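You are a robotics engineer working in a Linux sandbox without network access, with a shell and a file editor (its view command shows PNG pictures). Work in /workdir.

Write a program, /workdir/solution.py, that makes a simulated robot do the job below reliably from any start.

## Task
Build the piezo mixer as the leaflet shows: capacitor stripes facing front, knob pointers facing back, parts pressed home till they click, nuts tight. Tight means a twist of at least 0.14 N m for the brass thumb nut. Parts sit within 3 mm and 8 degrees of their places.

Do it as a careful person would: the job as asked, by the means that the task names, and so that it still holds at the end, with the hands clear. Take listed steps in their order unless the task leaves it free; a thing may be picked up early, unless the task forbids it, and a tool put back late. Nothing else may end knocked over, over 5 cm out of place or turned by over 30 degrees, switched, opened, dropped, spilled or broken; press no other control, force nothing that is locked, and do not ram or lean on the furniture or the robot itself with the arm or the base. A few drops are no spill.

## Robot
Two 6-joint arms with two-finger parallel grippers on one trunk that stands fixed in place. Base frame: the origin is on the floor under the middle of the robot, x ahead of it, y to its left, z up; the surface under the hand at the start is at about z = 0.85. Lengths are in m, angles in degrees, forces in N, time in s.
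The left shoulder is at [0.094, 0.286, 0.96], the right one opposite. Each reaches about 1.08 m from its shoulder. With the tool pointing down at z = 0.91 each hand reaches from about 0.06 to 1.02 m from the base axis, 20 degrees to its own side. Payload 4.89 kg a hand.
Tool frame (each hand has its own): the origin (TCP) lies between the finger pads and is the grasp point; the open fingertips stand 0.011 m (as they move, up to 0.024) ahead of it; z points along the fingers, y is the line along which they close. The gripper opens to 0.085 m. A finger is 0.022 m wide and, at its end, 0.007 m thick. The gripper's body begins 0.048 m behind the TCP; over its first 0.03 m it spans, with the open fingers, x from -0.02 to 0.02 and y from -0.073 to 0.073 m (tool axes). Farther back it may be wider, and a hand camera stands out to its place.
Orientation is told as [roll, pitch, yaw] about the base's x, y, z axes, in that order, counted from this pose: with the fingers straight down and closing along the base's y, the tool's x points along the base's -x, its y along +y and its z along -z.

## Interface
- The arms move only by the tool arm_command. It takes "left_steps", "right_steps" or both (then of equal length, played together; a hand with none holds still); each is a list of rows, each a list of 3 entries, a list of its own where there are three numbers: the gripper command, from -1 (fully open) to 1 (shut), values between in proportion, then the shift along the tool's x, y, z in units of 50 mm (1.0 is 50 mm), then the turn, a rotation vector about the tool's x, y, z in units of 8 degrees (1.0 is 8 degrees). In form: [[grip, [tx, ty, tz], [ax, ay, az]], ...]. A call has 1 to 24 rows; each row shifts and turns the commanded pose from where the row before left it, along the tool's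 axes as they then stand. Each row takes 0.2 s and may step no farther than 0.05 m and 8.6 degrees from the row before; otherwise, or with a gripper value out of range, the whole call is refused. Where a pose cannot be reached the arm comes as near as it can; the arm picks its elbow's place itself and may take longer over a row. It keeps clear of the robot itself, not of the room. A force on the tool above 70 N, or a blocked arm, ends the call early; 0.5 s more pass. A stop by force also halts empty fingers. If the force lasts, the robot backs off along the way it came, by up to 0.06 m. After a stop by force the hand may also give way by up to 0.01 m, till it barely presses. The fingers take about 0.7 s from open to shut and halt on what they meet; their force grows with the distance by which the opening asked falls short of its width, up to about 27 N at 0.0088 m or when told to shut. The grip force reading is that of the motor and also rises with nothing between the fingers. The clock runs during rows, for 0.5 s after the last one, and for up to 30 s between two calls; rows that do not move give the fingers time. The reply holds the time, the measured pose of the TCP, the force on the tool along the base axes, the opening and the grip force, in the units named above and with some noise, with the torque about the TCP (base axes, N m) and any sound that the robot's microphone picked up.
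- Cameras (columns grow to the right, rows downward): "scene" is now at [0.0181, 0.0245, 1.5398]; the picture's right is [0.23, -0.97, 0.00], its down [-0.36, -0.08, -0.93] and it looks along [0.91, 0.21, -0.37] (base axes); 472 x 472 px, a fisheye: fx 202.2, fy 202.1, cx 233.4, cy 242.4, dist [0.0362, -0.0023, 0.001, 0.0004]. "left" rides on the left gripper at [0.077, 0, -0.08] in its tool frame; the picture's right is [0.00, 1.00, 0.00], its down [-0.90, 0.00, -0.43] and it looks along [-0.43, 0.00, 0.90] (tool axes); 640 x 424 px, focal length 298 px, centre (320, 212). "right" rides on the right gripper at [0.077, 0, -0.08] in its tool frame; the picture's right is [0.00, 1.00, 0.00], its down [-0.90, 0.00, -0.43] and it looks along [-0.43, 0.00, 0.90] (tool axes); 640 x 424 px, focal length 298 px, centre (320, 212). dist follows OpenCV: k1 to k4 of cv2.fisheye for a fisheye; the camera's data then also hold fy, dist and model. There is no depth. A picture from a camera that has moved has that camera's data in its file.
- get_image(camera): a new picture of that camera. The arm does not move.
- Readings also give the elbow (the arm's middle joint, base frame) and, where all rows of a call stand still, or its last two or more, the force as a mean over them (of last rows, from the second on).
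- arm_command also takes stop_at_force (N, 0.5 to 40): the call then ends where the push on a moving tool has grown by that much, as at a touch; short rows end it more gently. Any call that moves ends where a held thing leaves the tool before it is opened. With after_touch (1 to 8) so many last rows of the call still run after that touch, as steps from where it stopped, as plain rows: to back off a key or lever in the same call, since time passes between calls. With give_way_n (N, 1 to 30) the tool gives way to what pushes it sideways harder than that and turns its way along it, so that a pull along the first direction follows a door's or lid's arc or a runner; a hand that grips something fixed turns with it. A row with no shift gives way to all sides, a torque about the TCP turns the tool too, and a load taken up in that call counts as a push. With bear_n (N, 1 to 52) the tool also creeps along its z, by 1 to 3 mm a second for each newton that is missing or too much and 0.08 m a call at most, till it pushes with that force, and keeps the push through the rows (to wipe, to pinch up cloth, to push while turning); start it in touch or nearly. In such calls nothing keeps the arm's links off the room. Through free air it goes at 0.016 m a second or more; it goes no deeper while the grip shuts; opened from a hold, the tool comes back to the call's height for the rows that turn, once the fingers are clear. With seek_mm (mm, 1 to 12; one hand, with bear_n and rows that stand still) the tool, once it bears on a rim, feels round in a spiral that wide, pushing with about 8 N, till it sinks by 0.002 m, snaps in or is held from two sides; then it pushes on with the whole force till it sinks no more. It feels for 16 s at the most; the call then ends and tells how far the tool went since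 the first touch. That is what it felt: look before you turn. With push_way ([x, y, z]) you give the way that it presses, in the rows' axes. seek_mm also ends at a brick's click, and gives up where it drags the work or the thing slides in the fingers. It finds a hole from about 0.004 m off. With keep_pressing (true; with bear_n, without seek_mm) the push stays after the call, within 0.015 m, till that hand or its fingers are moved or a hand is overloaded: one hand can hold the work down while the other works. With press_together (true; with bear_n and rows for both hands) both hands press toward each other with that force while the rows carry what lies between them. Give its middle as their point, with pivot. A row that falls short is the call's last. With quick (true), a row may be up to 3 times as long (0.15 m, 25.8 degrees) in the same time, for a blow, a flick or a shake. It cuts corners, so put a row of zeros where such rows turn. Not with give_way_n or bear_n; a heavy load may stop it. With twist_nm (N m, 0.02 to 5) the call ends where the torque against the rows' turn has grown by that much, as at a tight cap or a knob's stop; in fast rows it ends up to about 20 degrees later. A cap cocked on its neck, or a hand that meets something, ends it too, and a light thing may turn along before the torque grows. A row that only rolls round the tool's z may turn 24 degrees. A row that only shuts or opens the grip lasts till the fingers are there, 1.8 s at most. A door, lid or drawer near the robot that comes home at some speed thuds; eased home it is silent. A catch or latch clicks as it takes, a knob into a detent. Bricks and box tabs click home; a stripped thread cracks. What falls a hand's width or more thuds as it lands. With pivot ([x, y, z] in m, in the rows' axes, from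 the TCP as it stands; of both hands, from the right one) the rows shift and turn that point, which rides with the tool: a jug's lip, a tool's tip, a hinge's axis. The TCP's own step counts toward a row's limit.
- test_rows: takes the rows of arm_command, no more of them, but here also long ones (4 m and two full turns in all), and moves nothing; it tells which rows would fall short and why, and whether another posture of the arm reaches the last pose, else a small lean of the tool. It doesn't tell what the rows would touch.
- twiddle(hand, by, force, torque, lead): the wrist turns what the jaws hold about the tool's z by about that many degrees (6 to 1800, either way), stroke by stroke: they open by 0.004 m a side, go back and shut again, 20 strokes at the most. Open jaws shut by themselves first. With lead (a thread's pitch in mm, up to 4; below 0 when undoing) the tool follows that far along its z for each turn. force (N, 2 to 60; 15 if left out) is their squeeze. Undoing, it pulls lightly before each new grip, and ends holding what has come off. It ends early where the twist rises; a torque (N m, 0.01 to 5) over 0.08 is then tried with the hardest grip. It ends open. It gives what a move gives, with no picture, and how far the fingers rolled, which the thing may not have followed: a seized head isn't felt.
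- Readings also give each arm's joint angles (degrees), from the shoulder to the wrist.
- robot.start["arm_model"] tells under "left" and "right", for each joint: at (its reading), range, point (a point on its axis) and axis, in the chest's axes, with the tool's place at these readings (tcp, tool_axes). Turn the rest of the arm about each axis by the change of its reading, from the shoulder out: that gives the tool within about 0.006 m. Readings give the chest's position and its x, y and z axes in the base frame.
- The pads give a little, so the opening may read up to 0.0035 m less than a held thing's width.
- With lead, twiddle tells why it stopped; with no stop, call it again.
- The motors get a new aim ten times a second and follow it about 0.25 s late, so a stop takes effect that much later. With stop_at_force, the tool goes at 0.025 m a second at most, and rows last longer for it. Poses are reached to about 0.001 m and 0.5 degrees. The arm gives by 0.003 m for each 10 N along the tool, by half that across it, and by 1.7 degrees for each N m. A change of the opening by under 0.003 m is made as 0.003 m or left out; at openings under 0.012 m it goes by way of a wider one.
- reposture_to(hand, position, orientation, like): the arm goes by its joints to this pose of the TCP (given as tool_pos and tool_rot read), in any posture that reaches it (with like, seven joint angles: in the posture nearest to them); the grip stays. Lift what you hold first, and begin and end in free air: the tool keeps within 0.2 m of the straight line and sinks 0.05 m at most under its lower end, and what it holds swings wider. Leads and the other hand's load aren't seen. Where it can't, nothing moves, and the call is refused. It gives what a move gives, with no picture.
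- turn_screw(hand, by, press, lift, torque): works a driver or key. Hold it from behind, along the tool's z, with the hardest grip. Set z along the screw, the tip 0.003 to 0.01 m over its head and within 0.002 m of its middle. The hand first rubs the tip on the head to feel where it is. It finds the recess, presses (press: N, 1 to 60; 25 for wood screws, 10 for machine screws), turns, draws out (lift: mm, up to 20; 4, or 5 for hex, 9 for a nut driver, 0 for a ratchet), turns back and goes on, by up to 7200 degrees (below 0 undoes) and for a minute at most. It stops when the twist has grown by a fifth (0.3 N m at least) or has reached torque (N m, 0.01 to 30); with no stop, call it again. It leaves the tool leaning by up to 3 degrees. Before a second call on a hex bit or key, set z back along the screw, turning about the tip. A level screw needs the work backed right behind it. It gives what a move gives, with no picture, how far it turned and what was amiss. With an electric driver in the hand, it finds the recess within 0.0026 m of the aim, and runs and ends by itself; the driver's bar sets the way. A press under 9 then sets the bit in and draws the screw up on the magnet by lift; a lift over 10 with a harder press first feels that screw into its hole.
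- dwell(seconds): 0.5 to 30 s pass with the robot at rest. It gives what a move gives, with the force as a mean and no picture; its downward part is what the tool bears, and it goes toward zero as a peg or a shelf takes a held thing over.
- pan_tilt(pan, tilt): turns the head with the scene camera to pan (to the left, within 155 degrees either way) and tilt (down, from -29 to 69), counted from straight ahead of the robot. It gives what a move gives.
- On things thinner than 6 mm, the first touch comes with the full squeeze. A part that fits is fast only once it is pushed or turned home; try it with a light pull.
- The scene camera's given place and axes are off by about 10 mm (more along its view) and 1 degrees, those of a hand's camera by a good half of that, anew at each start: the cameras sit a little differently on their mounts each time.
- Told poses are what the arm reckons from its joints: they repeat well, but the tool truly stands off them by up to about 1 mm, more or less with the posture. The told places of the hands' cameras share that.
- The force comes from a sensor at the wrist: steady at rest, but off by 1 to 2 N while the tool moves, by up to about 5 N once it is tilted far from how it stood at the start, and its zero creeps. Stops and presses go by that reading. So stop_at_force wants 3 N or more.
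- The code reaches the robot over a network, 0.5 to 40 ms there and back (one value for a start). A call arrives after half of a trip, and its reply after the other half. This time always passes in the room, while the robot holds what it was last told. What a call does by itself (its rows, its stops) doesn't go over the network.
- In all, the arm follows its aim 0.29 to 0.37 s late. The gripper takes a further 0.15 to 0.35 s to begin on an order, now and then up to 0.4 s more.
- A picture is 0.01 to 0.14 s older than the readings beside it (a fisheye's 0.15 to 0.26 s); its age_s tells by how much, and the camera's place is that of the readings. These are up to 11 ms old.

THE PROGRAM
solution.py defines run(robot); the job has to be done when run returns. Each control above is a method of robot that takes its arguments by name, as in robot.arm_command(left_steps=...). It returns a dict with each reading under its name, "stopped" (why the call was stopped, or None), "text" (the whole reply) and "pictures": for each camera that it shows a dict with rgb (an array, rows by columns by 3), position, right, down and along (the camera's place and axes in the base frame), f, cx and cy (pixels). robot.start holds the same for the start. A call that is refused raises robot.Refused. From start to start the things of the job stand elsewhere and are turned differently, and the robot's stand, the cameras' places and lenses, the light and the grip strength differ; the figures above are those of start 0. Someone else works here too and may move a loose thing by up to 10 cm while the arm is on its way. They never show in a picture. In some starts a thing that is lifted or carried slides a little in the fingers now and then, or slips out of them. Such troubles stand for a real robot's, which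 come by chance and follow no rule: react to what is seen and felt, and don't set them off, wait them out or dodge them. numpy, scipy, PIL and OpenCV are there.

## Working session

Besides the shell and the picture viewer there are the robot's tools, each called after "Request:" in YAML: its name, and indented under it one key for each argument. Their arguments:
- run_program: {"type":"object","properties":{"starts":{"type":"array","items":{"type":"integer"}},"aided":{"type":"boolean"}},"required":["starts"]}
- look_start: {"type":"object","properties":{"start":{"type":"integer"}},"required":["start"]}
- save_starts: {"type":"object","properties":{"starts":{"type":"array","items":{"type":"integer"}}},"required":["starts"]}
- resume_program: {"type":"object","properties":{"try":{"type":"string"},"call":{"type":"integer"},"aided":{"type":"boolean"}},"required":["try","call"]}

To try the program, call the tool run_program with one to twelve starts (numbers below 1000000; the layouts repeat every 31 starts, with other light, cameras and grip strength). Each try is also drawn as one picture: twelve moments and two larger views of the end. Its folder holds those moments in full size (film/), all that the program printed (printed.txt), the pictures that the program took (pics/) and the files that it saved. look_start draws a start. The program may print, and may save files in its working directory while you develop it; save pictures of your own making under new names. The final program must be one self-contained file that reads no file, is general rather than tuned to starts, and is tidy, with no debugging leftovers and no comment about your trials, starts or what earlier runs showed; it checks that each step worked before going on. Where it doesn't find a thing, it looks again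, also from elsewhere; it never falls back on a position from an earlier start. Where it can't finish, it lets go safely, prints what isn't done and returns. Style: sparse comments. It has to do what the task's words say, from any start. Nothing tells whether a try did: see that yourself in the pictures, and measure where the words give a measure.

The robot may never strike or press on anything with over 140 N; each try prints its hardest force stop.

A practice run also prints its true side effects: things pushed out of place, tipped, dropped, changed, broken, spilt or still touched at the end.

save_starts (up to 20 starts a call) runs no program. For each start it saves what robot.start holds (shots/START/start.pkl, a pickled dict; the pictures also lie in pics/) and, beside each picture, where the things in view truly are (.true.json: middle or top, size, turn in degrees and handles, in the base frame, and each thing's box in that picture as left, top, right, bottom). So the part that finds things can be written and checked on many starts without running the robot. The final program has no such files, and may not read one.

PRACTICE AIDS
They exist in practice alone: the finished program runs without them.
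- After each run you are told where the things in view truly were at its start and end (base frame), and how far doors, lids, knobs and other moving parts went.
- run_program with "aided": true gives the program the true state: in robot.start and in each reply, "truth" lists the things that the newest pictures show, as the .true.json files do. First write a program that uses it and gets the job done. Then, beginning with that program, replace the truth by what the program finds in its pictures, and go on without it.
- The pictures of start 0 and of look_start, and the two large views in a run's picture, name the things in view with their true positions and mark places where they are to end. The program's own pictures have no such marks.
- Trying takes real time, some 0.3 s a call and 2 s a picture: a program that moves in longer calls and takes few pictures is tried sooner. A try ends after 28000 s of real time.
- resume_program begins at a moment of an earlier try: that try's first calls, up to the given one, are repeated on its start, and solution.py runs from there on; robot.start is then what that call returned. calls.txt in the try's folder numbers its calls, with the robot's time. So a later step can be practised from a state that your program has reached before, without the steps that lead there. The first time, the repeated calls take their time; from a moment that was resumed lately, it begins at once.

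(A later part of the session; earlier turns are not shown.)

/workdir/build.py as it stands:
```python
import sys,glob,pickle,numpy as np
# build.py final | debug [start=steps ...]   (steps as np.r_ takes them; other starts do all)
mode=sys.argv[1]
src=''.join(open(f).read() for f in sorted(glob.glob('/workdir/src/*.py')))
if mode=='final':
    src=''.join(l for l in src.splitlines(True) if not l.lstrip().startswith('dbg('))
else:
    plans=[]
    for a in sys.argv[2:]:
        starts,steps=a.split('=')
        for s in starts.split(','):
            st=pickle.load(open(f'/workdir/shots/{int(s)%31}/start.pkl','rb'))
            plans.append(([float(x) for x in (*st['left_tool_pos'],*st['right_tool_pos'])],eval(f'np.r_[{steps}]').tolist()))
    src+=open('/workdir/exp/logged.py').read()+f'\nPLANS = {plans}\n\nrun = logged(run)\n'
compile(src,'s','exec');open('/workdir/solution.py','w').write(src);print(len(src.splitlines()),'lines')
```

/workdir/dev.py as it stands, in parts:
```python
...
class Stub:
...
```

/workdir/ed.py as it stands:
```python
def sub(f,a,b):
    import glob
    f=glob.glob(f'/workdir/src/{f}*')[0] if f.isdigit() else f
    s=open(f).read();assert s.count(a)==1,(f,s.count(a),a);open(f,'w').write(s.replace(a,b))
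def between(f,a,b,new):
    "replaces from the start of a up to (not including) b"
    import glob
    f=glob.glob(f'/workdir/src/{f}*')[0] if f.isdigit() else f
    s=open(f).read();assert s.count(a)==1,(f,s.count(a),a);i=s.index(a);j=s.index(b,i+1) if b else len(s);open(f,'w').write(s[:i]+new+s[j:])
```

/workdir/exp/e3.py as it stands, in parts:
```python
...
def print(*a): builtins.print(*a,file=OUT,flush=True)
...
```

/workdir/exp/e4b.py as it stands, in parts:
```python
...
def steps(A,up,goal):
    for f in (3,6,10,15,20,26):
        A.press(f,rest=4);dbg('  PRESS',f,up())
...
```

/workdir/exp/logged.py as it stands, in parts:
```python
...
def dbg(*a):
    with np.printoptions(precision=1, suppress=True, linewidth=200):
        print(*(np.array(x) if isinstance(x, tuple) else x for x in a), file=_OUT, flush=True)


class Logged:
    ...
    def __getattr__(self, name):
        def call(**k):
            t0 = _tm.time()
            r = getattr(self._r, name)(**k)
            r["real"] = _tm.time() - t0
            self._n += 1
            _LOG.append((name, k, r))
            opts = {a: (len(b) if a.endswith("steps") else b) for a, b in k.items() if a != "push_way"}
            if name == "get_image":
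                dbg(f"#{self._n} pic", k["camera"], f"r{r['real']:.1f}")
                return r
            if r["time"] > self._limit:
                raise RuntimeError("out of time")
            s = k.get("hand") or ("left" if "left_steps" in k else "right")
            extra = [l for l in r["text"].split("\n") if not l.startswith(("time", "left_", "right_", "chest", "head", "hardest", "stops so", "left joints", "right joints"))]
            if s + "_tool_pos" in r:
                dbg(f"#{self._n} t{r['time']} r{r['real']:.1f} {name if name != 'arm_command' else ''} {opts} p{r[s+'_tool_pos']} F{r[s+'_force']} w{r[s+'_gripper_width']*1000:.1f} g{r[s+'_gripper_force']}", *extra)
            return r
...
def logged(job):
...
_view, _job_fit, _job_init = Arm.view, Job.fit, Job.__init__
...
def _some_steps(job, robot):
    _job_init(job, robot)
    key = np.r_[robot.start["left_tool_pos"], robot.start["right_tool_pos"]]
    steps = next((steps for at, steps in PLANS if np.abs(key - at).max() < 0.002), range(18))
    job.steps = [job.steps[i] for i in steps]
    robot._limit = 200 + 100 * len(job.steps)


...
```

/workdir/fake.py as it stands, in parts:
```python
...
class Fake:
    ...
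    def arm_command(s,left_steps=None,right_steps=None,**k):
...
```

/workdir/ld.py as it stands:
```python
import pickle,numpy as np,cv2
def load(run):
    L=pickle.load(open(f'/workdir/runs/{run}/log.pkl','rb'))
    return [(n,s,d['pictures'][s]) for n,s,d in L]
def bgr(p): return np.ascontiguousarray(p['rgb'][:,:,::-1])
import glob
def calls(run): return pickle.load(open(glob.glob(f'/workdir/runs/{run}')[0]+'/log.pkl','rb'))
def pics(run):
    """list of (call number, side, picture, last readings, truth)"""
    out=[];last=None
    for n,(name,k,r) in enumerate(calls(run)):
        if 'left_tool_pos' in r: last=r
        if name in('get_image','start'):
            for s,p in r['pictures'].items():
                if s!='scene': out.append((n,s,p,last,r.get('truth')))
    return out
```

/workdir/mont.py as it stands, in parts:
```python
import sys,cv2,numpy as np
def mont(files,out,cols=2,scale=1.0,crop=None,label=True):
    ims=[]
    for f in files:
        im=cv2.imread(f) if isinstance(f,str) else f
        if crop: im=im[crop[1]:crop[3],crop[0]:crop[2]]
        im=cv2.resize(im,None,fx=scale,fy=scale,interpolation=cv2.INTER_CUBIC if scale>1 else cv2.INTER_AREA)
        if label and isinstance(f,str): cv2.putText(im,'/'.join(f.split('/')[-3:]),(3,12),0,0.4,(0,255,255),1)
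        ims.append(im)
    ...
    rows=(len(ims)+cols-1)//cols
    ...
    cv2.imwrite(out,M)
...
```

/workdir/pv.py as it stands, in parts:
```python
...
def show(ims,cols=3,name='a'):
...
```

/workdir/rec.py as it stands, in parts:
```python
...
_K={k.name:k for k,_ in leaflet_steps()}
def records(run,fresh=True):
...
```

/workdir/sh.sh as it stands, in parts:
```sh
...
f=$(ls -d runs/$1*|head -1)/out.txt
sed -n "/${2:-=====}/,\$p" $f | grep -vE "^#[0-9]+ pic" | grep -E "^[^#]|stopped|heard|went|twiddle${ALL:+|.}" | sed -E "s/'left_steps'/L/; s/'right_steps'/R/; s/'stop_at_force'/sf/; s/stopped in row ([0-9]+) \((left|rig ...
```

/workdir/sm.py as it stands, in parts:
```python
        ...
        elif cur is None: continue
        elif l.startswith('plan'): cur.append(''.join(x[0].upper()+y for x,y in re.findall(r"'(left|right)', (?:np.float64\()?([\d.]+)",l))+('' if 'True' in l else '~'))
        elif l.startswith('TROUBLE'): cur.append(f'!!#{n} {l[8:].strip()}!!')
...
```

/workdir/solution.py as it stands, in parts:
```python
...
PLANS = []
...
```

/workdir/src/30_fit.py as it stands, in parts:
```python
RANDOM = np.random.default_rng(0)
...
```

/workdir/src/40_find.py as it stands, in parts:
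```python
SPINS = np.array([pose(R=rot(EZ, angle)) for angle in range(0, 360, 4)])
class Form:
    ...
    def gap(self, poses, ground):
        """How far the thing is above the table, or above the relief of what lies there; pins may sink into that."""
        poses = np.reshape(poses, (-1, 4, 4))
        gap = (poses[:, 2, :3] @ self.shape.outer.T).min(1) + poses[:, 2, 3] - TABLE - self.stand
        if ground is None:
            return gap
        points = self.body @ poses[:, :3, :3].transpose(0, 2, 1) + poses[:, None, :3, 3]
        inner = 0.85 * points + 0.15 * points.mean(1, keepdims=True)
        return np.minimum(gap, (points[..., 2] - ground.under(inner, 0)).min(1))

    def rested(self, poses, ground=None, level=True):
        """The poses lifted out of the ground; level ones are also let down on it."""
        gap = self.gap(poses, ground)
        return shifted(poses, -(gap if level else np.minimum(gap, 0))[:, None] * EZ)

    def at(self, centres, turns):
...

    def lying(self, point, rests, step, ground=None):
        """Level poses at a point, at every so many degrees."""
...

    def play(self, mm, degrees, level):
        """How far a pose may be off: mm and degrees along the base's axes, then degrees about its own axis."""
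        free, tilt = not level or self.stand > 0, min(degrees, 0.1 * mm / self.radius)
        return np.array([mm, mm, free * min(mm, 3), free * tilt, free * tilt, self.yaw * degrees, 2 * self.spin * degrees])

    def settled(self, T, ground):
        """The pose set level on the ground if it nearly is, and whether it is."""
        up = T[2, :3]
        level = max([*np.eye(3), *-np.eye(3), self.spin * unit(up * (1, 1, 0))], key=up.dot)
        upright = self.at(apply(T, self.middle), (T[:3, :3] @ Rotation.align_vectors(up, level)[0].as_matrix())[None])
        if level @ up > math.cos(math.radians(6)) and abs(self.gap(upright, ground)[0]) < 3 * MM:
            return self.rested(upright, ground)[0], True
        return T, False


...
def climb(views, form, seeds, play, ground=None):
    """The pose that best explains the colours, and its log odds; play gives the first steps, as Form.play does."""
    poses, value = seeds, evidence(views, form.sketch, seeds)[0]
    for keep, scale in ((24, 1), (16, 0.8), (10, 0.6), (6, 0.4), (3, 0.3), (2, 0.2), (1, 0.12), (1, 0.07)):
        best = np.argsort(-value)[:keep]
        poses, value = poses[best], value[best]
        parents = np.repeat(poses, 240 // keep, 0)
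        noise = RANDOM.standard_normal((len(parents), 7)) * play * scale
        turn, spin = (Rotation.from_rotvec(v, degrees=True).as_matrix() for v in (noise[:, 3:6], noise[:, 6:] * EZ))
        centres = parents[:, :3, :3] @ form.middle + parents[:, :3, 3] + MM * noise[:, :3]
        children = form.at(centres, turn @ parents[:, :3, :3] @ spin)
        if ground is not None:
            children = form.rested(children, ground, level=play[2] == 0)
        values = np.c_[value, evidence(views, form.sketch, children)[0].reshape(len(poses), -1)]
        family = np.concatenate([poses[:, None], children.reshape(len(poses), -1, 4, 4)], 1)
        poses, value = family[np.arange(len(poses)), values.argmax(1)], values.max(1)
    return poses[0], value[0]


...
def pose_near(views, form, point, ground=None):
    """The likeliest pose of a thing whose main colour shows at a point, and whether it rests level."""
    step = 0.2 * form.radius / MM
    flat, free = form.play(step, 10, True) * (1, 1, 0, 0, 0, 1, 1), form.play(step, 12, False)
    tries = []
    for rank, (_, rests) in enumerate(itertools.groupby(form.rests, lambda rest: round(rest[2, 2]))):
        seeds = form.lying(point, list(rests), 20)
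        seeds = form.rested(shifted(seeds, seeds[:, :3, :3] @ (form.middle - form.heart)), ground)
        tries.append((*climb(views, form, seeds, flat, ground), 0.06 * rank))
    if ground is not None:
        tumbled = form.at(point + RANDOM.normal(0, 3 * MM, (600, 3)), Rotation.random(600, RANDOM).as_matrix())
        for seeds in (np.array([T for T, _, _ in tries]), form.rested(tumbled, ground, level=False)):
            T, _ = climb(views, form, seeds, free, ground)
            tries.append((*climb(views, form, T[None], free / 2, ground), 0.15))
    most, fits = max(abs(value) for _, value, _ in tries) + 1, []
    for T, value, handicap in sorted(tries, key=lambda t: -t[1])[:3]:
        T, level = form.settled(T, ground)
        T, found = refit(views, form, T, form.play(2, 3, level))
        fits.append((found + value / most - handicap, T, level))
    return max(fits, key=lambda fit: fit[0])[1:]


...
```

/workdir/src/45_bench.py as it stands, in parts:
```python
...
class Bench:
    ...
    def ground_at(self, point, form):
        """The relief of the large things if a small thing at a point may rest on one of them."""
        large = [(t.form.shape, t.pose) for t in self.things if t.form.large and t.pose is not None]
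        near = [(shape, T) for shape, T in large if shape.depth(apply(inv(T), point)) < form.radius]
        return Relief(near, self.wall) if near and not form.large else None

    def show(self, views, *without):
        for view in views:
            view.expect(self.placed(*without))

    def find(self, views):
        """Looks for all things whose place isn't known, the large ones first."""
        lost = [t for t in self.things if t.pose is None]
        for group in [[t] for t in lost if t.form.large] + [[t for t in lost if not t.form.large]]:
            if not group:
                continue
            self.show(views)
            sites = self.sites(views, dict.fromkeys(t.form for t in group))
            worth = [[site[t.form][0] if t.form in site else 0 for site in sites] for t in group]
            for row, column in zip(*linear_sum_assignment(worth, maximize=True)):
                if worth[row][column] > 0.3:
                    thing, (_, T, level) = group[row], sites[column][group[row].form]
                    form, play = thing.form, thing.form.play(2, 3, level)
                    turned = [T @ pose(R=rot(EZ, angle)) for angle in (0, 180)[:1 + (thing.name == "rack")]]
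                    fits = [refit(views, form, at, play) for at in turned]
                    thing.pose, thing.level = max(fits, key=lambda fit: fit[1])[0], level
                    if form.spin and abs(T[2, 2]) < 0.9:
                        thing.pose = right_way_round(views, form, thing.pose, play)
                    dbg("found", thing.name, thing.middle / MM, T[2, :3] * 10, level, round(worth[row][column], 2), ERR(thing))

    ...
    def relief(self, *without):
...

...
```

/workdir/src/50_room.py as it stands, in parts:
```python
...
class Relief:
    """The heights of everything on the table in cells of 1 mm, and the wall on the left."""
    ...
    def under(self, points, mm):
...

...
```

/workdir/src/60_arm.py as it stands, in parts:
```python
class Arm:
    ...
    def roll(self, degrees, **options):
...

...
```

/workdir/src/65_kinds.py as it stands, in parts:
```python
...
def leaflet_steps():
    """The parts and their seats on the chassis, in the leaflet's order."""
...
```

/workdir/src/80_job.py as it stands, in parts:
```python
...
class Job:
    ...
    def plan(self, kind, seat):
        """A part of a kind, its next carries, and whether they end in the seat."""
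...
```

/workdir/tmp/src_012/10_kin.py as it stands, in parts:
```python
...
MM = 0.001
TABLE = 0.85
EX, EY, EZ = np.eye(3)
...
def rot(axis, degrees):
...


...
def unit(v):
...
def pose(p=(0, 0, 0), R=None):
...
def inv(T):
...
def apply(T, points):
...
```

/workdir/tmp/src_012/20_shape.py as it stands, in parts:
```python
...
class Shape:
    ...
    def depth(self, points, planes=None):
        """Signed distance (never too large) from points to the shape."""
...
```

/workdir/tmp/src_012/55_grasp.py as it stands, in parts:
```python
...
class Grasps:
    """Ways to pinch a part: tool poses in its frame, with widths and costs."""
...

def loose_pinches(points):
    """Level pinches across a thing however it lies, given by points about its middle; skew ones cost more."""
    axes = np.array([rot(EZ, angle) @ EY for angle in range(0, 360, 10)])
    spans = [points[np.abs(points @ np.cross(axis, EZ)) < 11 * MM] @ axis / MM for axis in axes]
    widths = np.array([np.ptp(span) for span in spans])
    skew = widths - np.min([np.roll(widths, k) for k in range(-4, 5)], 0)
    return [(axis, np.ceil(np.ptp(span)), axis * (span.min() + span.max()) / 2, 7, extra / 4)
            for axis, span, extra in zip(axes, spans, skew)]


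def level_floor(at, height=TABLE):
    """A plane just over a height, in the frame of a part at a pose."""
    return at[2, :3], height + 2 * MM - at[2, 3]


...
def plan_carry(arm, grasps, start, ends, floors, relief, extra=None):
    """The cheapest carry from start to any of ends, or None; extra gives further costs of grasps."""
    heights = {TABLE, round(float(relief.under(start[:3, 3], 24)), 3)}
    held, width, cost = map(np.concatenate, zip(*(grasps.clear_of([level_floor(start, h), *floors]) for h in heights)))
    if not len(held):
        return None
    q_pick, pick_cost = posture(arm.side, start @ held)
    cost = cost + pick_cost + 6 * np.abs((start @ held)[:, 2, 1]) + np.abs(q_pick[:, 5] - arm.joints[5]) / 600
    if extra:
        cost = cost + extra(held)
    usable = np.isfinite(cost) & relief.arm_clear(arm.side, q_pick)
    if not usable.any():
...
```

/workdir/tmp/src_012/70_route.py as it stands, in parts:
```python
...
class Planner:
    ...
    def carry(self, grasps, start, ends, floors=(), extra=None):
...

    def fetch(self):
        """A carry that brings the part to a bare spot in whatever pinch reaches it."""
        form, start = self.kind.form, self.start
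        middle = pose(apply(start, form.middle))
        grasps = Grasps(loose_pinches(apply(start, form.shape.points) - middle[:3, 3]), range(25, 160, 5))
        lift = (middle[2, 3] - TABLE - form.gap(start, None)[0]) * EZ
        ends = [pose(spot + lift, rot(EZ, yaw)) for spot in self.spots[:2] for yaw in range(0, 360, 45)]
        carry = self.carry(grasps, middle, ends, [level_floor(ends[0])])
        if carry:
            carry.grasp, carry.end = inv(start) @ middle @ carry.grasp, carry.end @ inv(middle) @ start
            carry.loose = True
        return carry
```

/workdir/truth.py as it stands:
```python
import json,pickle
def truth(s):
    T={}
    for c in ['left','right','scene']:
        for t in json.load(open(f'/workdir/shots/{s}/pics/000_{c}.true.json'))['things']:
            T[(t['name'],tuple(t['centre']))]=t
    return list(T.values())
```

```bash
cd /workdir && awk '/^#43[0-9] /{p=1} p' runs/014_start11/out.txt | grep -E "^(plan|found|TROUBLE|=====|DOUBT|  seated|  track nut)" | sed -E 's/ +/ /g; s/-0\. /0 /g; s/\. / /g; s/np.float64//g; s/array//g' | cut -c1-140 | head -32; grep -c "" runs/014_start11/out.txt; grep -E "^found nut" runs/014_start11/out.txt | head -4
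```

```text
 track nut [-0.2 -1.1 0 0 0 0 ] f0.73 l1.79 810 E[-0.3 -0.1 0 ] tilt 0/0 yaw 0.0
 track nut [-0.2 0 0 0 0 0 ] f0.76 l1.81 1508 E[-0.5 -0.1 0 ] tilt 0/0 yaw 0.0
TROUBLE the nut slipped out of the fingers
plan nut True [('left', (0.8), ([ 0 , 0 , 26.3, 0 , 0 , -10 ]))]
found nut [563.7 -59.6 860 ] [ 0 10 0.] True 1.66 E[-1.3 -0.6 0 ] tilt 90/90 yaw 0.0
 track nut [-0.3 -0.9 0 0 0 0 ] f0.72 l1.80 810 E[-1.1 -0.5 0 ] tilt 0/0 yaw 0.0
 track nut [ 0.3 0.1 0 0 0 0 ] f0.72 l1.81 1504 E[-0.8 -0.4 0 ] tilt 0/0 yaw 0.0
 seated nut [ 0.2 0.4 0.6 0 0 0 ] f0.76 l1.43 E[ 0.1 0.1 -0.1] tilt 0/0 yaw 0.0
===== nut cpu 72
found nut [564.8 -59.7 860 ] [0 10 0.] True 1.66 E[-0.2 -0.7 0 ] tilt 90/90 yaw 0.0
found green knob [611.3 -75.3 857.8] [ 0 0 10.] True 1.72 E[ 0.3 -0.3 -0.2] tilt 0/0 yaw 1.4
plan nut False [('left', (0.1), ([ 0 , 17.3, 5 , 0 , -10 , 0 ]))]
 track nut [ 0.1 -0.2 0 0 0 0 ] f0.77 l1.79 703 E[-0.1 -0.9 0 ] tilt 90/90 yaw 0.0
 track nut [-0.3 0 0 0 0 0 ] f0.74 l1.81 1415 E[-0.5 -0.9 0 ] tilt 90/90 yaw 0.0
found nut [421.2 19.7 860 ] [ 0 10 -0.] True 1.85 E[ 0.2 -0.3 0 ] tilt 90/90 yaw 0.0
found nut [421.2 19.9 860 ] [0 10 -0.] True 1.84 E[ 0.2 -0.1 0 ] tilt 90/90 yaw 0.0
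plan nut False [('left', (0.0), ([ 0 , 17.3, 5 , 0 , -10 , 0 ]))]
 track nut [ 0 -0.1 0 0 0 0 ] f0.77 l1.88 707 E[ 0.2 -0.2 0 ] tilt 90/90 yaw 0.0
 track nut [-0.3 0 0 0 0 0 ] f0.78 l1.89 1414 E[-0.1 -0.2 0 ] tilt 90/90 yaw 0.0
found nut [420.2 19.4 860 ] [0 10 -0.] True 1.84 E[-0.8 -0.6 0 ] tilt 90/90 yaw 0.0
found nut [420.5 19.4 860 ] [ 0 10 -0.] True 1.84 E[-0.5 -0.6 0 ] tilt 90/90 yaw 0.0
plan nut False [('left', (0.0), ([ 0 , 17.3, 5 , 0 , -10 , 0 ]))]
 track nut [0 0.1 0 0 0 0 ] f0.78 l1.86 699 E[-0.5 -0.4 0 ] tilt 90/90 yaw 0.0
 track nut [ 0.2 -0.1 0 0 0 0 ] f0.73 l1.83 1411 E[-0.4 -0.6 0 ] tilt 90/90 yaw 0.0
found nut [419.8 20.5 860 ] [0 10 -0.] True 1.86 E[-0.2 -0.5 0 ] tilt 90/90 yaw 0.0
found nut [419.8 21 860 ] [0 10 -0.] True 1.83 E[-0.2 0 0 ] tilt 90/90 yaw 0.0
plan nut False [('left', (0.0), ([ 0 , 17.3, 5 , 0 , -10 , 0 ]))]
 track nut [ 0.1 -0.5 0 0 0 0 ] f0.78 l1.86 700 E[-0.1 -0.5 0 ] tilt 90/90 yaw 0.0
 track nut [-0.4 0.1 0 0 0 0 ] f0.76 l1.87 1427 E[-0.6 -0.4 0 ] tilt 90/90 yaw 0.0
found nut [419.5 19.5 860 ] [0 10 -0.] True 1.85 E[-0.5 -0.5 0 ] tilt 90/90 yaw 0.0
found nut [420 19.8 860 ] [0 10 0.] True 1.82 E[ 0 -0.2 0 ] tilt 90/90 yaw 0.0
plan nut False [('left', (0.0), ([ 0 , 17.3, 5 , 0 , -10 , 0 ]))]
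1326
found nut [511.3   3.4 855. ] [ 0. -0. 10.] True 1.77 E[0.3 0.4 0. ] tilt 0/0 yaw 0.0
found nut [429.2   3.5 855. ] [ 0. -0. 10.] True 1.72 E[-81.8   0.5   0. ] tilt 0/0 yaw 0.0
found nut [531.9 -43.  855. ] [-0.  0. 10.] True 1.66 E[-0.1  1.   0. ] tilt 0/0 yaw 0.0
found nut [545.8 -92.1 855. ] [-0. -0. 10.] True 1.47 E[-0.2  0.9 -0. ] tilt 0/0 yaw 0.0
```

```bash
cd /workdir && for r in 013_start1 013_start3 014_start11; do echo $r; grep -B7 -E "TROUBLE the .* (slipped|sits askew)" runs/$r/out.txt | grep -vE " pic |alt|^--| held |track|^plan|^found" | sed -E "s/'(left|right)_steps'/n/; s/ r[0-9.]+ //; s/F\[[^]]*\]//; s/'stop_at_force'/sf/" | cut -c1-150; done; grep -h "seated nut" runs/01[34]*/out.txt | grep -o "tilt.*yaw" | sort | uniq -c
```

```text
013_start1
#430 t824.8 {n: 4, sf: 6} p[0.5942, 0.0768, 0.877]  w31.3 g0.1
#431 t826.1 {n: 1} p[0.5943, 0.0768, 0.8771]  w20.5 g35.0
#433 t827.7 {n: 4} p[0.5937, 0.0767, 0.9718]  w20.5 g34.7
TROUBLE the nut slipped out of the fingers
013_start3
#82 t157.6 {n: 3, sf: 8} p[0.452, 0.0716, 0.9759]  w35.2 g0.0
#84 t161.4 {n: 15} p[0.398, 0.3702, 1.3503]  w35.2 g0.1
#85 t162.3 {n: 1} p[0.4533, -0.0073, 0.9794]  w22.0 g29.4
TROUBLE the capacitor slipped out of the fingers
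#147 t277.2 {n: 4} p[0.7617, 0.5521, 0.9714]  w28.0 g30.1
#148 t281.3 {n: 17} p[0.445, 0.0197, 0.9674]  w25.5 g1.5
TROUBLE the module sits askew in the fingers
#151 t282.9 {n: 1} p[0.4451, 0.0208, 0.9708]  w0.0 g21.7
TROUBLE the module slipped out of the fingers
#186 t346.7 {n: 4, sf: 6} p[0.9396, 0.4549, 0.8768]  w49.3 g0.0
#187 t348.9 {n: 1} p[0.9397, 0.4549, 0.8768]  w40.0 g29.9
#189 t350.5 {n: 4} p[0.9397, 0.4551, 0.9716]  w40.0 g29.2
TROUBLE the red card slipped out of the fingers
014_start11
#433 t776.6 {n: 1, sf: 8} p[0.5312, -0.0441, 0.8864]  w30.4 g0.0
#434 t778.0 {n: 4, sf: 6} p[0.531, -0.0443, 0.876]  w30.4 g0.1
#435 t779.4 {n: 1} p[0.531, -0.0443, 0.876]  w20.7 g32.3
TROUBLE the nut slipped out of the fingers
#714 t1281.8 {n: 2, sf: 8} p[0.4205, 0.0204, 0.9128]  w29.9 g0.0
#716 t1283.6 {n: 1, sf: 8} p[0.4199, 0.0202, 0.8866]  w29.9 g0.1
#717 t1285.0 {n: 4, sf: 6} p[0.4197, 0.0202, 0.8779]  w29.9 g0.1
#718 t1286.2 {n: 1} p[0.4197, 0.0202, 0.8778]  w20.7 g31.9
TROUBLE the nut slipped out of the fingers
     28 tilt 0/0 yaw
```

```bash
cd /workdir && grep -H -B1 -E "left the tool" runs/01[0-9]*/out.txt | grep -v "^--" | sed -E "s/runs.//; s/.out.txt//; s/'(left|right)_steps'/n/; s/ r[0-9.]+ //; s/F\[[^]]*\]//; s/'stop_at_force'/sf/; s/; the commanded.*//" | cut -c1-200 | grep -v alt
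```

```text
010_start8-  held battery [ 0.2  1.   0.  -0.  -0.   0.7] found 0.51 like [   1.4 7777.4] E[-0.7 -1.  -0.5] tilt 0/0 yaw -0.2
010_start8:#22 t52.3 {n: 4} p[0.856, 0.4527, 0.9764]  w0.0 g32.6 stopped in row 4 (left hand): the held thing left the tool
011_start5-#62 t139.9 {n: 4} p[0.7058, -0.0716, 0.9717]  w20.1 g25.8
011_start5:#63 t142.3 {n: 24} p[0.6786, 0.0221, 0.9962]  w0.0 g20.9 heard: thud stopped in row 9 (left hand): the held thing left the tool
011_start5-  held nut [-0.2  0.3 -0.   0.   0.  -0. ] f0.84 l1.75 E[1.8 2.4 0. ] tilt 0/0 yaw 0.0
011_start5:#75 t161.9 {n: 4} p[0.5897, -0.0214, 0.9712]  w0.0 g20.2 stopped in row 4 (right hand): the held thing left the tool
012_start8-  SLID red card [ 0.1 -0.   1.4 -0.   3.1 -0. ] f0.52 l1.28 E[-0.8  1.3 -0.5] tilt 87/90 yaw -18.7
012_start8:#90 t174.7 {n: 3, sf: 6} p[0.4326, 0.0436, 0.9336]  w14.0 g1.5 stopped in row 2 (left hand): the held thing left the tool
013_start1-#433 t827.7 {n: 4} p[0.5937, 0.0767, 0.9718]  w20.5 g34.7
013_start1:#434 t830.5 {n: 24} p[0.6133, 0.1361, 0.972]  w0.0 g26.1 heard: thud stopped in row 12 (left hand): the held thing left the tool
013_start3-#85 t162.3 {n: 1} p[0.4533, -0.0073, 0.9794]  w22.0 g29.4
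013_start3:#86 t163.6 {n: 20} p[0.5281, 0.0142, 0.9948]  w0.0 g24.5 heard: thud stopped in row 4 (right hand): the held thing left the tool
013_start3-TROUBLE the module sits askew in the fingers
013_start3:#150 t281.9 {n: 1, sf: 10} p[0.3509, -0.3794, 1.0807]  w35.2 g0.0 stopped in row 1 (left hand): the held thing left the tool
013_start3-#189 t350.5 {n: 4} p[0.9397, 0.4551, 0.9716]  w40.0 g29.2
013_start3:#190 t352.7 {n: 19} p[0.8249, 0.2324, 0.9946]  w0.0 g21.9 heard: thud stopped in row 8 (left hand): the held thing left the tool
014_start11:#437 t780.8 {n: 4} p[0.5309, -0.0442, 0.9717]  w0.0 g23.3 stopped in row 4 (left hand): the held thing left the tool
014_start11-#718 t1286.2 {n: 1} p[0.4197, 0.0202, 0.8778]  w20.7 g31.9
014_start11:#719 t1287.5 {n: 4} p[0.4185, 0.0201, 0.9723]  w0.0 g24.7 stopped in row 4 (left hand): the held thing left the tool
```

```bash
cd /workdir && export OMP_NUM_THREADS=1 PYTHONPATH=/workdir:$PYTHONPATH && python - <<'EOF'
from truth import truth
for s in (0,3,5): print([t for t in truth(s) if 'panel' in t['name']]); 
print(sorted({t['name'] for s in range(31) for t in truth(s)}))
EOF
grep -n -A30 "===== panel" runs/014_start9/out.txt | grep " pic " | head -8
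```

```text
[{'name': 'mixer panel', 'centre': [0.899, 0.227, 0.872], 'size': [0.26, 0.15, 0.021], 'yaw': -90.0, 'tilt': 0, 'foot_top_z': [0.862, 0.883], 'box': [209, 289, 261, 311]}]
[{'name': 'mixer panel', 'centre': [0.899, 0.232, 0.871], 'size': [0.26, 0.15, 0.021], 'yaw': 90.0, 'tilt': 2, 'foot_top_z': [0.856, 0.887], 'box': [210, 223, 262, 246]}]
[{'name': 'mixer panel', 'centre': [0.845, 0.162, 0.872], 'size': [0.26, 0.15, 0.021], 'yaw': -90.0, 'tilt': 0, 'foot_top_z': [0.862, 0.883], 'box': [227, 204, 281, 230]}]
['block battery', 'blue channel card', 'blue level knob', 'brass thumb nut', 'green channel card', 'green level knob', 'mixer chassis', 'mixer panel', 'orange output module', 'purple capacitor', 'red channel card', 'red level knob', 'yellow channel card', 'yellow level knob']
568-#350 pic left r0.7
571-#352 pic left r0.8
576-#356 pic left r0.8
581-#359 pic left r0.8
587-#362 pic left r0.8
```

```bash
cd /workdir && export OMP_NUM_THREADS=1 PYTHONPATH=/workdir:$PYTHONPATH && python - <<'EOF'
from dev import *
from pv import show
ims=[]
for run,ns in (('014_start9',(350,356,362)),('013_start3',())):
    P=pics(run)
    for n,s,p,_,_ in P:
        if n in ns: ims.append(bgr(p))
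st=pickle.load(open('shots/3/start.pkl','rb'));im=st['pictures']['scene']['rgb'][:,:,::-1];ims.append(cv2.resize(np.ascontiguousarray(im[190:296,160:320]),(640,424),interpolation=cv2.INTER_CUBIC))
show(ims,2)
EOF
```

```text
(no output)
```

View /workdir/tmp/a.png

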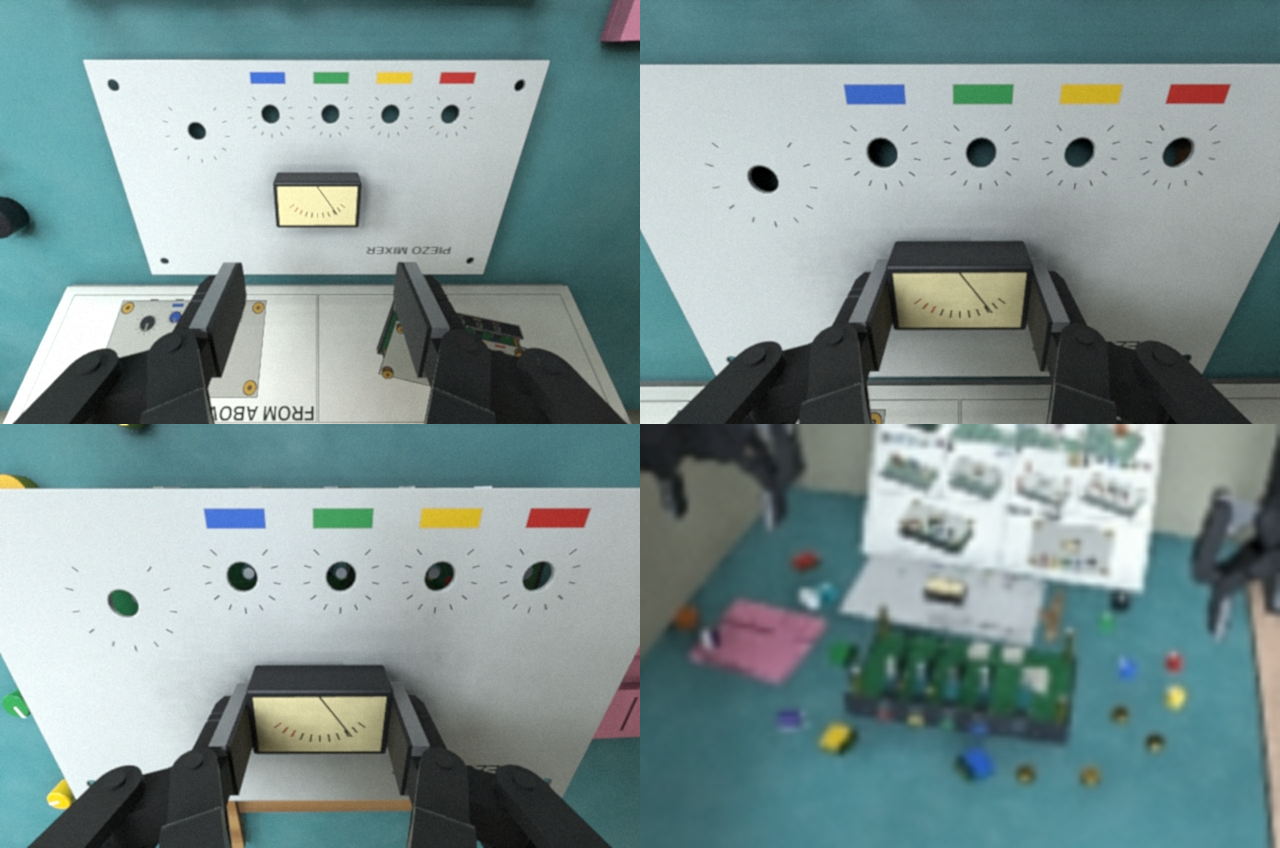

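```bash
cd /workdir && export OMP_NUM_THREADS=1 PYTHONPATH=/workdir:$PYTHONPATH && python - <<'EOF'
from ed import *
# panel anywhere
sub('40',''' - TABLE - self.stand
''',''' - TABLE
''')
sub('40','''-(gap if level else np.minimum(gap, 0))''','''-(gap - self.stand if level else np.minimum(gap, 0))''')
sub('40','''abs(self.gap(upright, ground)[0]) < 3 * MM:''','''abs(self.gap(upright, ground)[0] - self.stand) < 3 * MM:''')
between('40','''    if ground is not None:
        tumbled''','''        for seeds in (np.array([T for T''','''    if ground is not None or form.stand:
        turns = Rotation.random(600, RANDOM)
        if form.large:
            turns = Rotation.from_euler("zyx", RANDOM.normal(0, (360, 10, 10), (600, 3)), degrees=True)
        tumbled = form.at(point + RANDOM.normal(0, step * MM, (600, 3)), turns.as_matrix())
''')
between('45','''        """The relief of the large things if''','''    def show(''','''        """The relief of the large things if a part at a point may rest on one of them."""
        large = [(t.form.shape, t.pose) for t in self.things if t.form.large and t.pose is not None]
        near = [(shape, T) for shape, T in large if shape.depth(apply(inv(T), point)) < form.radius]
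        return Relief(near, self.wall) if near and (form.stand or not form.large) else None

''')
sub('45','''(0, 180)[:1 + (thing.name == "rack")]]''','''(0, 180)[:1 + (thing.name in ("rack", "panel"))]]''')
# ladder of floors
sub('55','''    heights = {TABLE, round(float(relief.under(start[:3, 3], 24)), 3)}
''','''    around = relief.under(start[:3, 3] + 0.022 * SPINS[::9, :3, 0], 4).round(3)
    heights = {TABLE, *around[around < start[2, 3] + 0.02].astype(float).round(3)}
''')
between('55','''def loose_pinches''','''def level_floor''','''def loose_pinches(points):
    """Level pinches across a thing however it lies, given by points about its middle; skew ones cost more."""
    axes, pinches = np.array([rot(EZ, angle) @ EY for angle in range(0, 360, 10)]), []
    for aside in (0, -7, 7):
        spans = [points[np.abs(points @ np.cross(axis, EZ) / MM - aside) < 11] @ axis / MM for axis in axes]
        widths = np.array([np.ptp(span) for span in spans])
        skew = widths - np.min([np.roll(widths, k) for k in range(-4, 5)], 0)
        pinches += [(axis, np.ceil(width), axis * (span.min() + width / 2) + aside * np.cross(axis, EZ), 7, extra / 2 + abs(aside) / 2)
                    for axis, span, width, extra in zip(axes, spans, widths, skew)]
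    return pinches


''')
between('70','''    def fetch(self):''',None,'''    def fetch(self):
        """A carry that brings the part to a bare spot in whatever pinch reaches it, tipped towards its usual way of lying."""
        form, start = self.kind.form, self.start
        middle = pose(apply(start, form.middle))
        grasps = Grasps(loose_pinches(apply(start, form.shape.points) - middle[:3, 3]), range(30, 155, 10))
        up = start[:3, :3] @ form.rests[0][2]
        up *= np.sign(up[2] + 1e-6) if form.two_faced else 1
        lean = math.degrees(math.acos(np.clip(up[2], -1, 1))) * (self.kind.name != "capacitor")
        for tip in sorted({min(lean, most) * (lean > 25) for most in (70, 50, 0)}, reverse=True):
            turns = [rot(EZ, yaw) @ rot(unit(np.cross(up + 1e-6, EZ)), tip) @ start[:3, :3] for yaw in range(0, 360, 45)]
            ends = [end @ inv(start) @ middle for spot in self.spots[:2] for end in form.rested(form.at(spot, np.array(turns)))]
            if ends and (carry := self.carry(grasps, middle, ends, [level_floor(ends[0])])):
                carry.grasp, carry.end = inv(start) @ middle @ carry.grasp, carry.end @ inv(middle) @ start
                carry.loose = True
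                return carry
        return None
''')
sub('70','''        up *= np.sign(up[2] + 1e-6) if form.two_faced else 1
''','''        up = -up if up[2] < 0 and self.kind.name.endswith(("card", "nut", "battery")) else up
''')
EOF
grep -n "stand" src/*.py | cut -c1-150; python pt.py 7 9 11
```

```text
src/25_parts.py:91:    """How far the fingertips stand ahead of the TCP."""
src/30_fit.py:169:    draws = RANDOM.standard_normal((4000, 6)) * 1.2
src/30_fit.py:172:        family = draws[:, None] + scale * np.r_[np.zeros((1, 6)), RANDOM.standard_normal((30, 6))]
src/40_find.py:9:    def __init__(self, solids, paint, step, rests=(np.eye(3),), spin=0, yaw=1, stand=0, pointer=False):
src/40_find.py:12:        self.spin, self.yaw, self.stand, self.pointer = spin, yaw, stand * MM, pointer
src/40_find.py:36:        return shifted(poses, -(gap - self.stand if level else np.minimum(gap, 0))[:, None] * EZ)
src/40_find.py:50:        free, tilt = not level or self.stand > 0, min(degrees, 0.1 * mm / self.radius)
src/40_find.py:58:        if level @ up > math.cos(math.radians(6)) and abs(self.gap(upright, ground)[0] - self.stand) < 3 * MM:
src/40_find.py:84:        noise = RANDOM.standard_normal((len(parents), 7)) * play * scale
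src/40_find.py:134:    if ground is not None or form.stand:
src/45_bench.py:76:        return Relief(near, self.wall) if near and (form.stand or not form.large) else None
src/45_bench.py:154:        standing = abs(thing.pose[:3, 2] @ axes[:, 2]) > 0.7
src/45_bench.py:155:        play = np.array([0.5, 0.3, 0.2, 0, 0.2, 0.3 * form.yaw, 2.5 * form.spin * standing])
src/45_bench.py:157:        play = np.array([1.5, 0.3, 3, 0, min(4, 0.2 / form.radius), 0.3 * form.yaw, 5 * form.spin * standing])
src/45_bench.py:158:        slid, found_slid = refit([view], form, thing.pose, play, axes, any_spin=standing)
src/60_arm.py:23:        """Moves through tool poses, then stands still for so many rows; false if it was stopped."""
src/65_kinds.py:39:    panel = Kind("panel", Form(panel_solids(), "grey", 8, stand=12), flat_pinches(EX, 53, 12, 8, y=6), 5, 13.7, lean=35, force=8)
src/80_job.py:366:            raise Trouble(f"the {thing.name} stands too high")
7 21 s capc:L9.9~L0.0>R4.8 redc:L4.0~~R0.7>L6.6 yelc:L12.1 grec:L15.4~~L0.7>R6.6 bluc:L7.7~R0.6>L6.6 blak:L4.1
9 21 s capc:L9.5~R0.1>L4.5 redc:L5.7~~R0.7>L6.6 yelc:L1.4~~R0.5>L6.5 grec:L1.5>R5.4 bluc:L4.7~R0.5>L6.5 yelk:FAIL
11 20 s capc:L3.0 modm:L4.0~~L4.7~R0.2 redc:L0.6>R6.6 yelc:L4.2>R4.1 grec:L0.6>R6.6 bluc:L3.9~L0.7>R6.6
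```

```bash
cd /workdir && export OMP_NUM_THREADS=1 PYTHONPATH=/workdir:$PYTHONPATH && python - <<'EOF'
from ed import *
sub('40','''free * min(mm, 3), free * tilt''','''free * min(mm, 3 + 7 * self.large), free * tilt''')
EOF
cat >> rec.py <<'EOF'
def job_at(run,call):
    "the Job as it was at the last record up to a call"
    import rec
    r=[r for r in records(run) if r[0]<=call][-1];n,name,b,args,truth,tn=r
    try: getattr(b,name)(*args())
    except Trouble: pass
    job=Job(Stub(calls(run)[0][2]));job.bench=b;job.mixer=b.things[0];job.kinds={k.form:k for k in _K.values()}
    return job,truth
def plan_at(run,call,step):
    job,truth=job_at(run,call);k,seat=leaflet_steps()[step];t=time.time()
    try:
        thing,route,final=job.plan(_K[k.name],seat)
        print(call,thing.name,final,[(c.arm.side,round(float(c.cost),1),c.loose,(thing.pose@c.grasp)[:3,2].round(1),c.end[2,:3].round(1)) for c in route],round(time.time()-t,1),'s')
    except Trouble as e: print(call,e,round(time.time()-t,1),'s')
    return job
EOF
python - <<'EOF'
from rec import *
for c in (59,67,74,82,90): plan_at('014_start7',c,2)
plan_at('014_start11',545,12)
plan_at('014_start11',640,12)
EOF
```

```text
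59 capacitor True [('right', 0.2, False, array([-0.,  0., -1.]), array([0., 0., 1.]))] 0.2 s
67 capacitor True [('right', 0.2, False, array([ 0.,  0., -1.]), array([0., 0., 1.]))] 0.1 s
74 yellow card False [('left', 10.3, True, array([-0.5,  0.2, -0.9]), array([-1., -0., -0.]))] 0.6 s
82 yellow card False [('left', 10.2, True, array([-0.5,  0.2, -0.9]), array([-1., -0., -0.]))] 0.4 s
90 yellow card False [('left', 10.4, True, array([-0.5,  0.2, -0.9]), array([-1., -0., -0.]))] 0.4 s
545 nut False [('left', 4.8, True, array([ 0. ,  0.9, -0.5]), array([-0. ,  0.3, -0.9]))] 0.7 s
640 nut False [('left', 4.8, True, array([ 0. ,  0.9, -0.5]), array([-0. ,  0.3, -0.9]))] 0.6 s
```

```bash
cd /workdir && export OMP_NUM_THREADS=1 PYTHONPATH=/workdir:$PYTHONPATH && python - <<'EOF'
from ed import *
sub('build.py','''starts,steps=a.split('=')
''','''starts,steps=a.split('=');steps,_,drops=steps.partition('/')
''')
sub('build.py','''eval(f'np.r_[{steps}]').tolist()))''','''(eval(f'np.r_[{steps}]').tolist(),eval(f'np.r_[{drops or 0}]').tolist())))''')
sub('exp/logged.py','''    steps = next((steps for at, steps in PLANS if np.abs(key - at).max() < 0.002), range(18))
    job.steps = [job.steps[i] for i in steps]
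    robot._limit = 200 + 100 * len(job.steps)
''','''    steps, drops = next((steps for at, steps in PLANS if np.abs(key - at).max() < 0.002), (range(18), [0]))
    job.steps = [job.steps[i] for i in steps]
    robot._job, robot._drops, robot._left = job, (drops * 18)[:len(steps)], 0
    robot._limit = 400 + 130 * len(job.steps) + 100 * sum(robot._drops)


def _fit(job, kind, seat):
    job.robot._left = job.robot._drops.pop(0)
    return _job_fit(job, kind, seat)


Job.fit = _fit
_CHAOS = np.random.default_rng()


def _sabotage(robot, k):
    for arm in robot._job.arms:
        rows = k.get(arm.side + "_steps")
        if robot._left and rows and arm.load and len(k) == 1 and len(rows) >= 7:
            robot._left -= 1
            n = int(_CHAOS.integers(len(rows) // 3, len(rows) - 2))
            grip = float(np.clip(1 - (arm.width + 0.012) / 0.0425, -1, 1))
            k[arm.side + "_steps"] = rows[:n] + [[grip, *r[1:]] for r in rows[n:n + 3]]
            dbg("SABOTAGE", n, len(rows))
            robot._r.arm_command(**k)
            robot._r.dwell(seconds=0.5)
            k[arm.side + "_steps"] = [[1.0, [0, 0, 0], [0, 0, 0]]]
''')
sub('exp/logged.py','''            t0 = _tm.time()
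''','''            t0 = _tm.time()
            _sabotage(self, k)
''')
EOF
python build.py debug 7=1,2,5 30=5,8/0,3 2=0,1,3,4/2 6=8,9,13,17/2
```

```text
2141 lines
```

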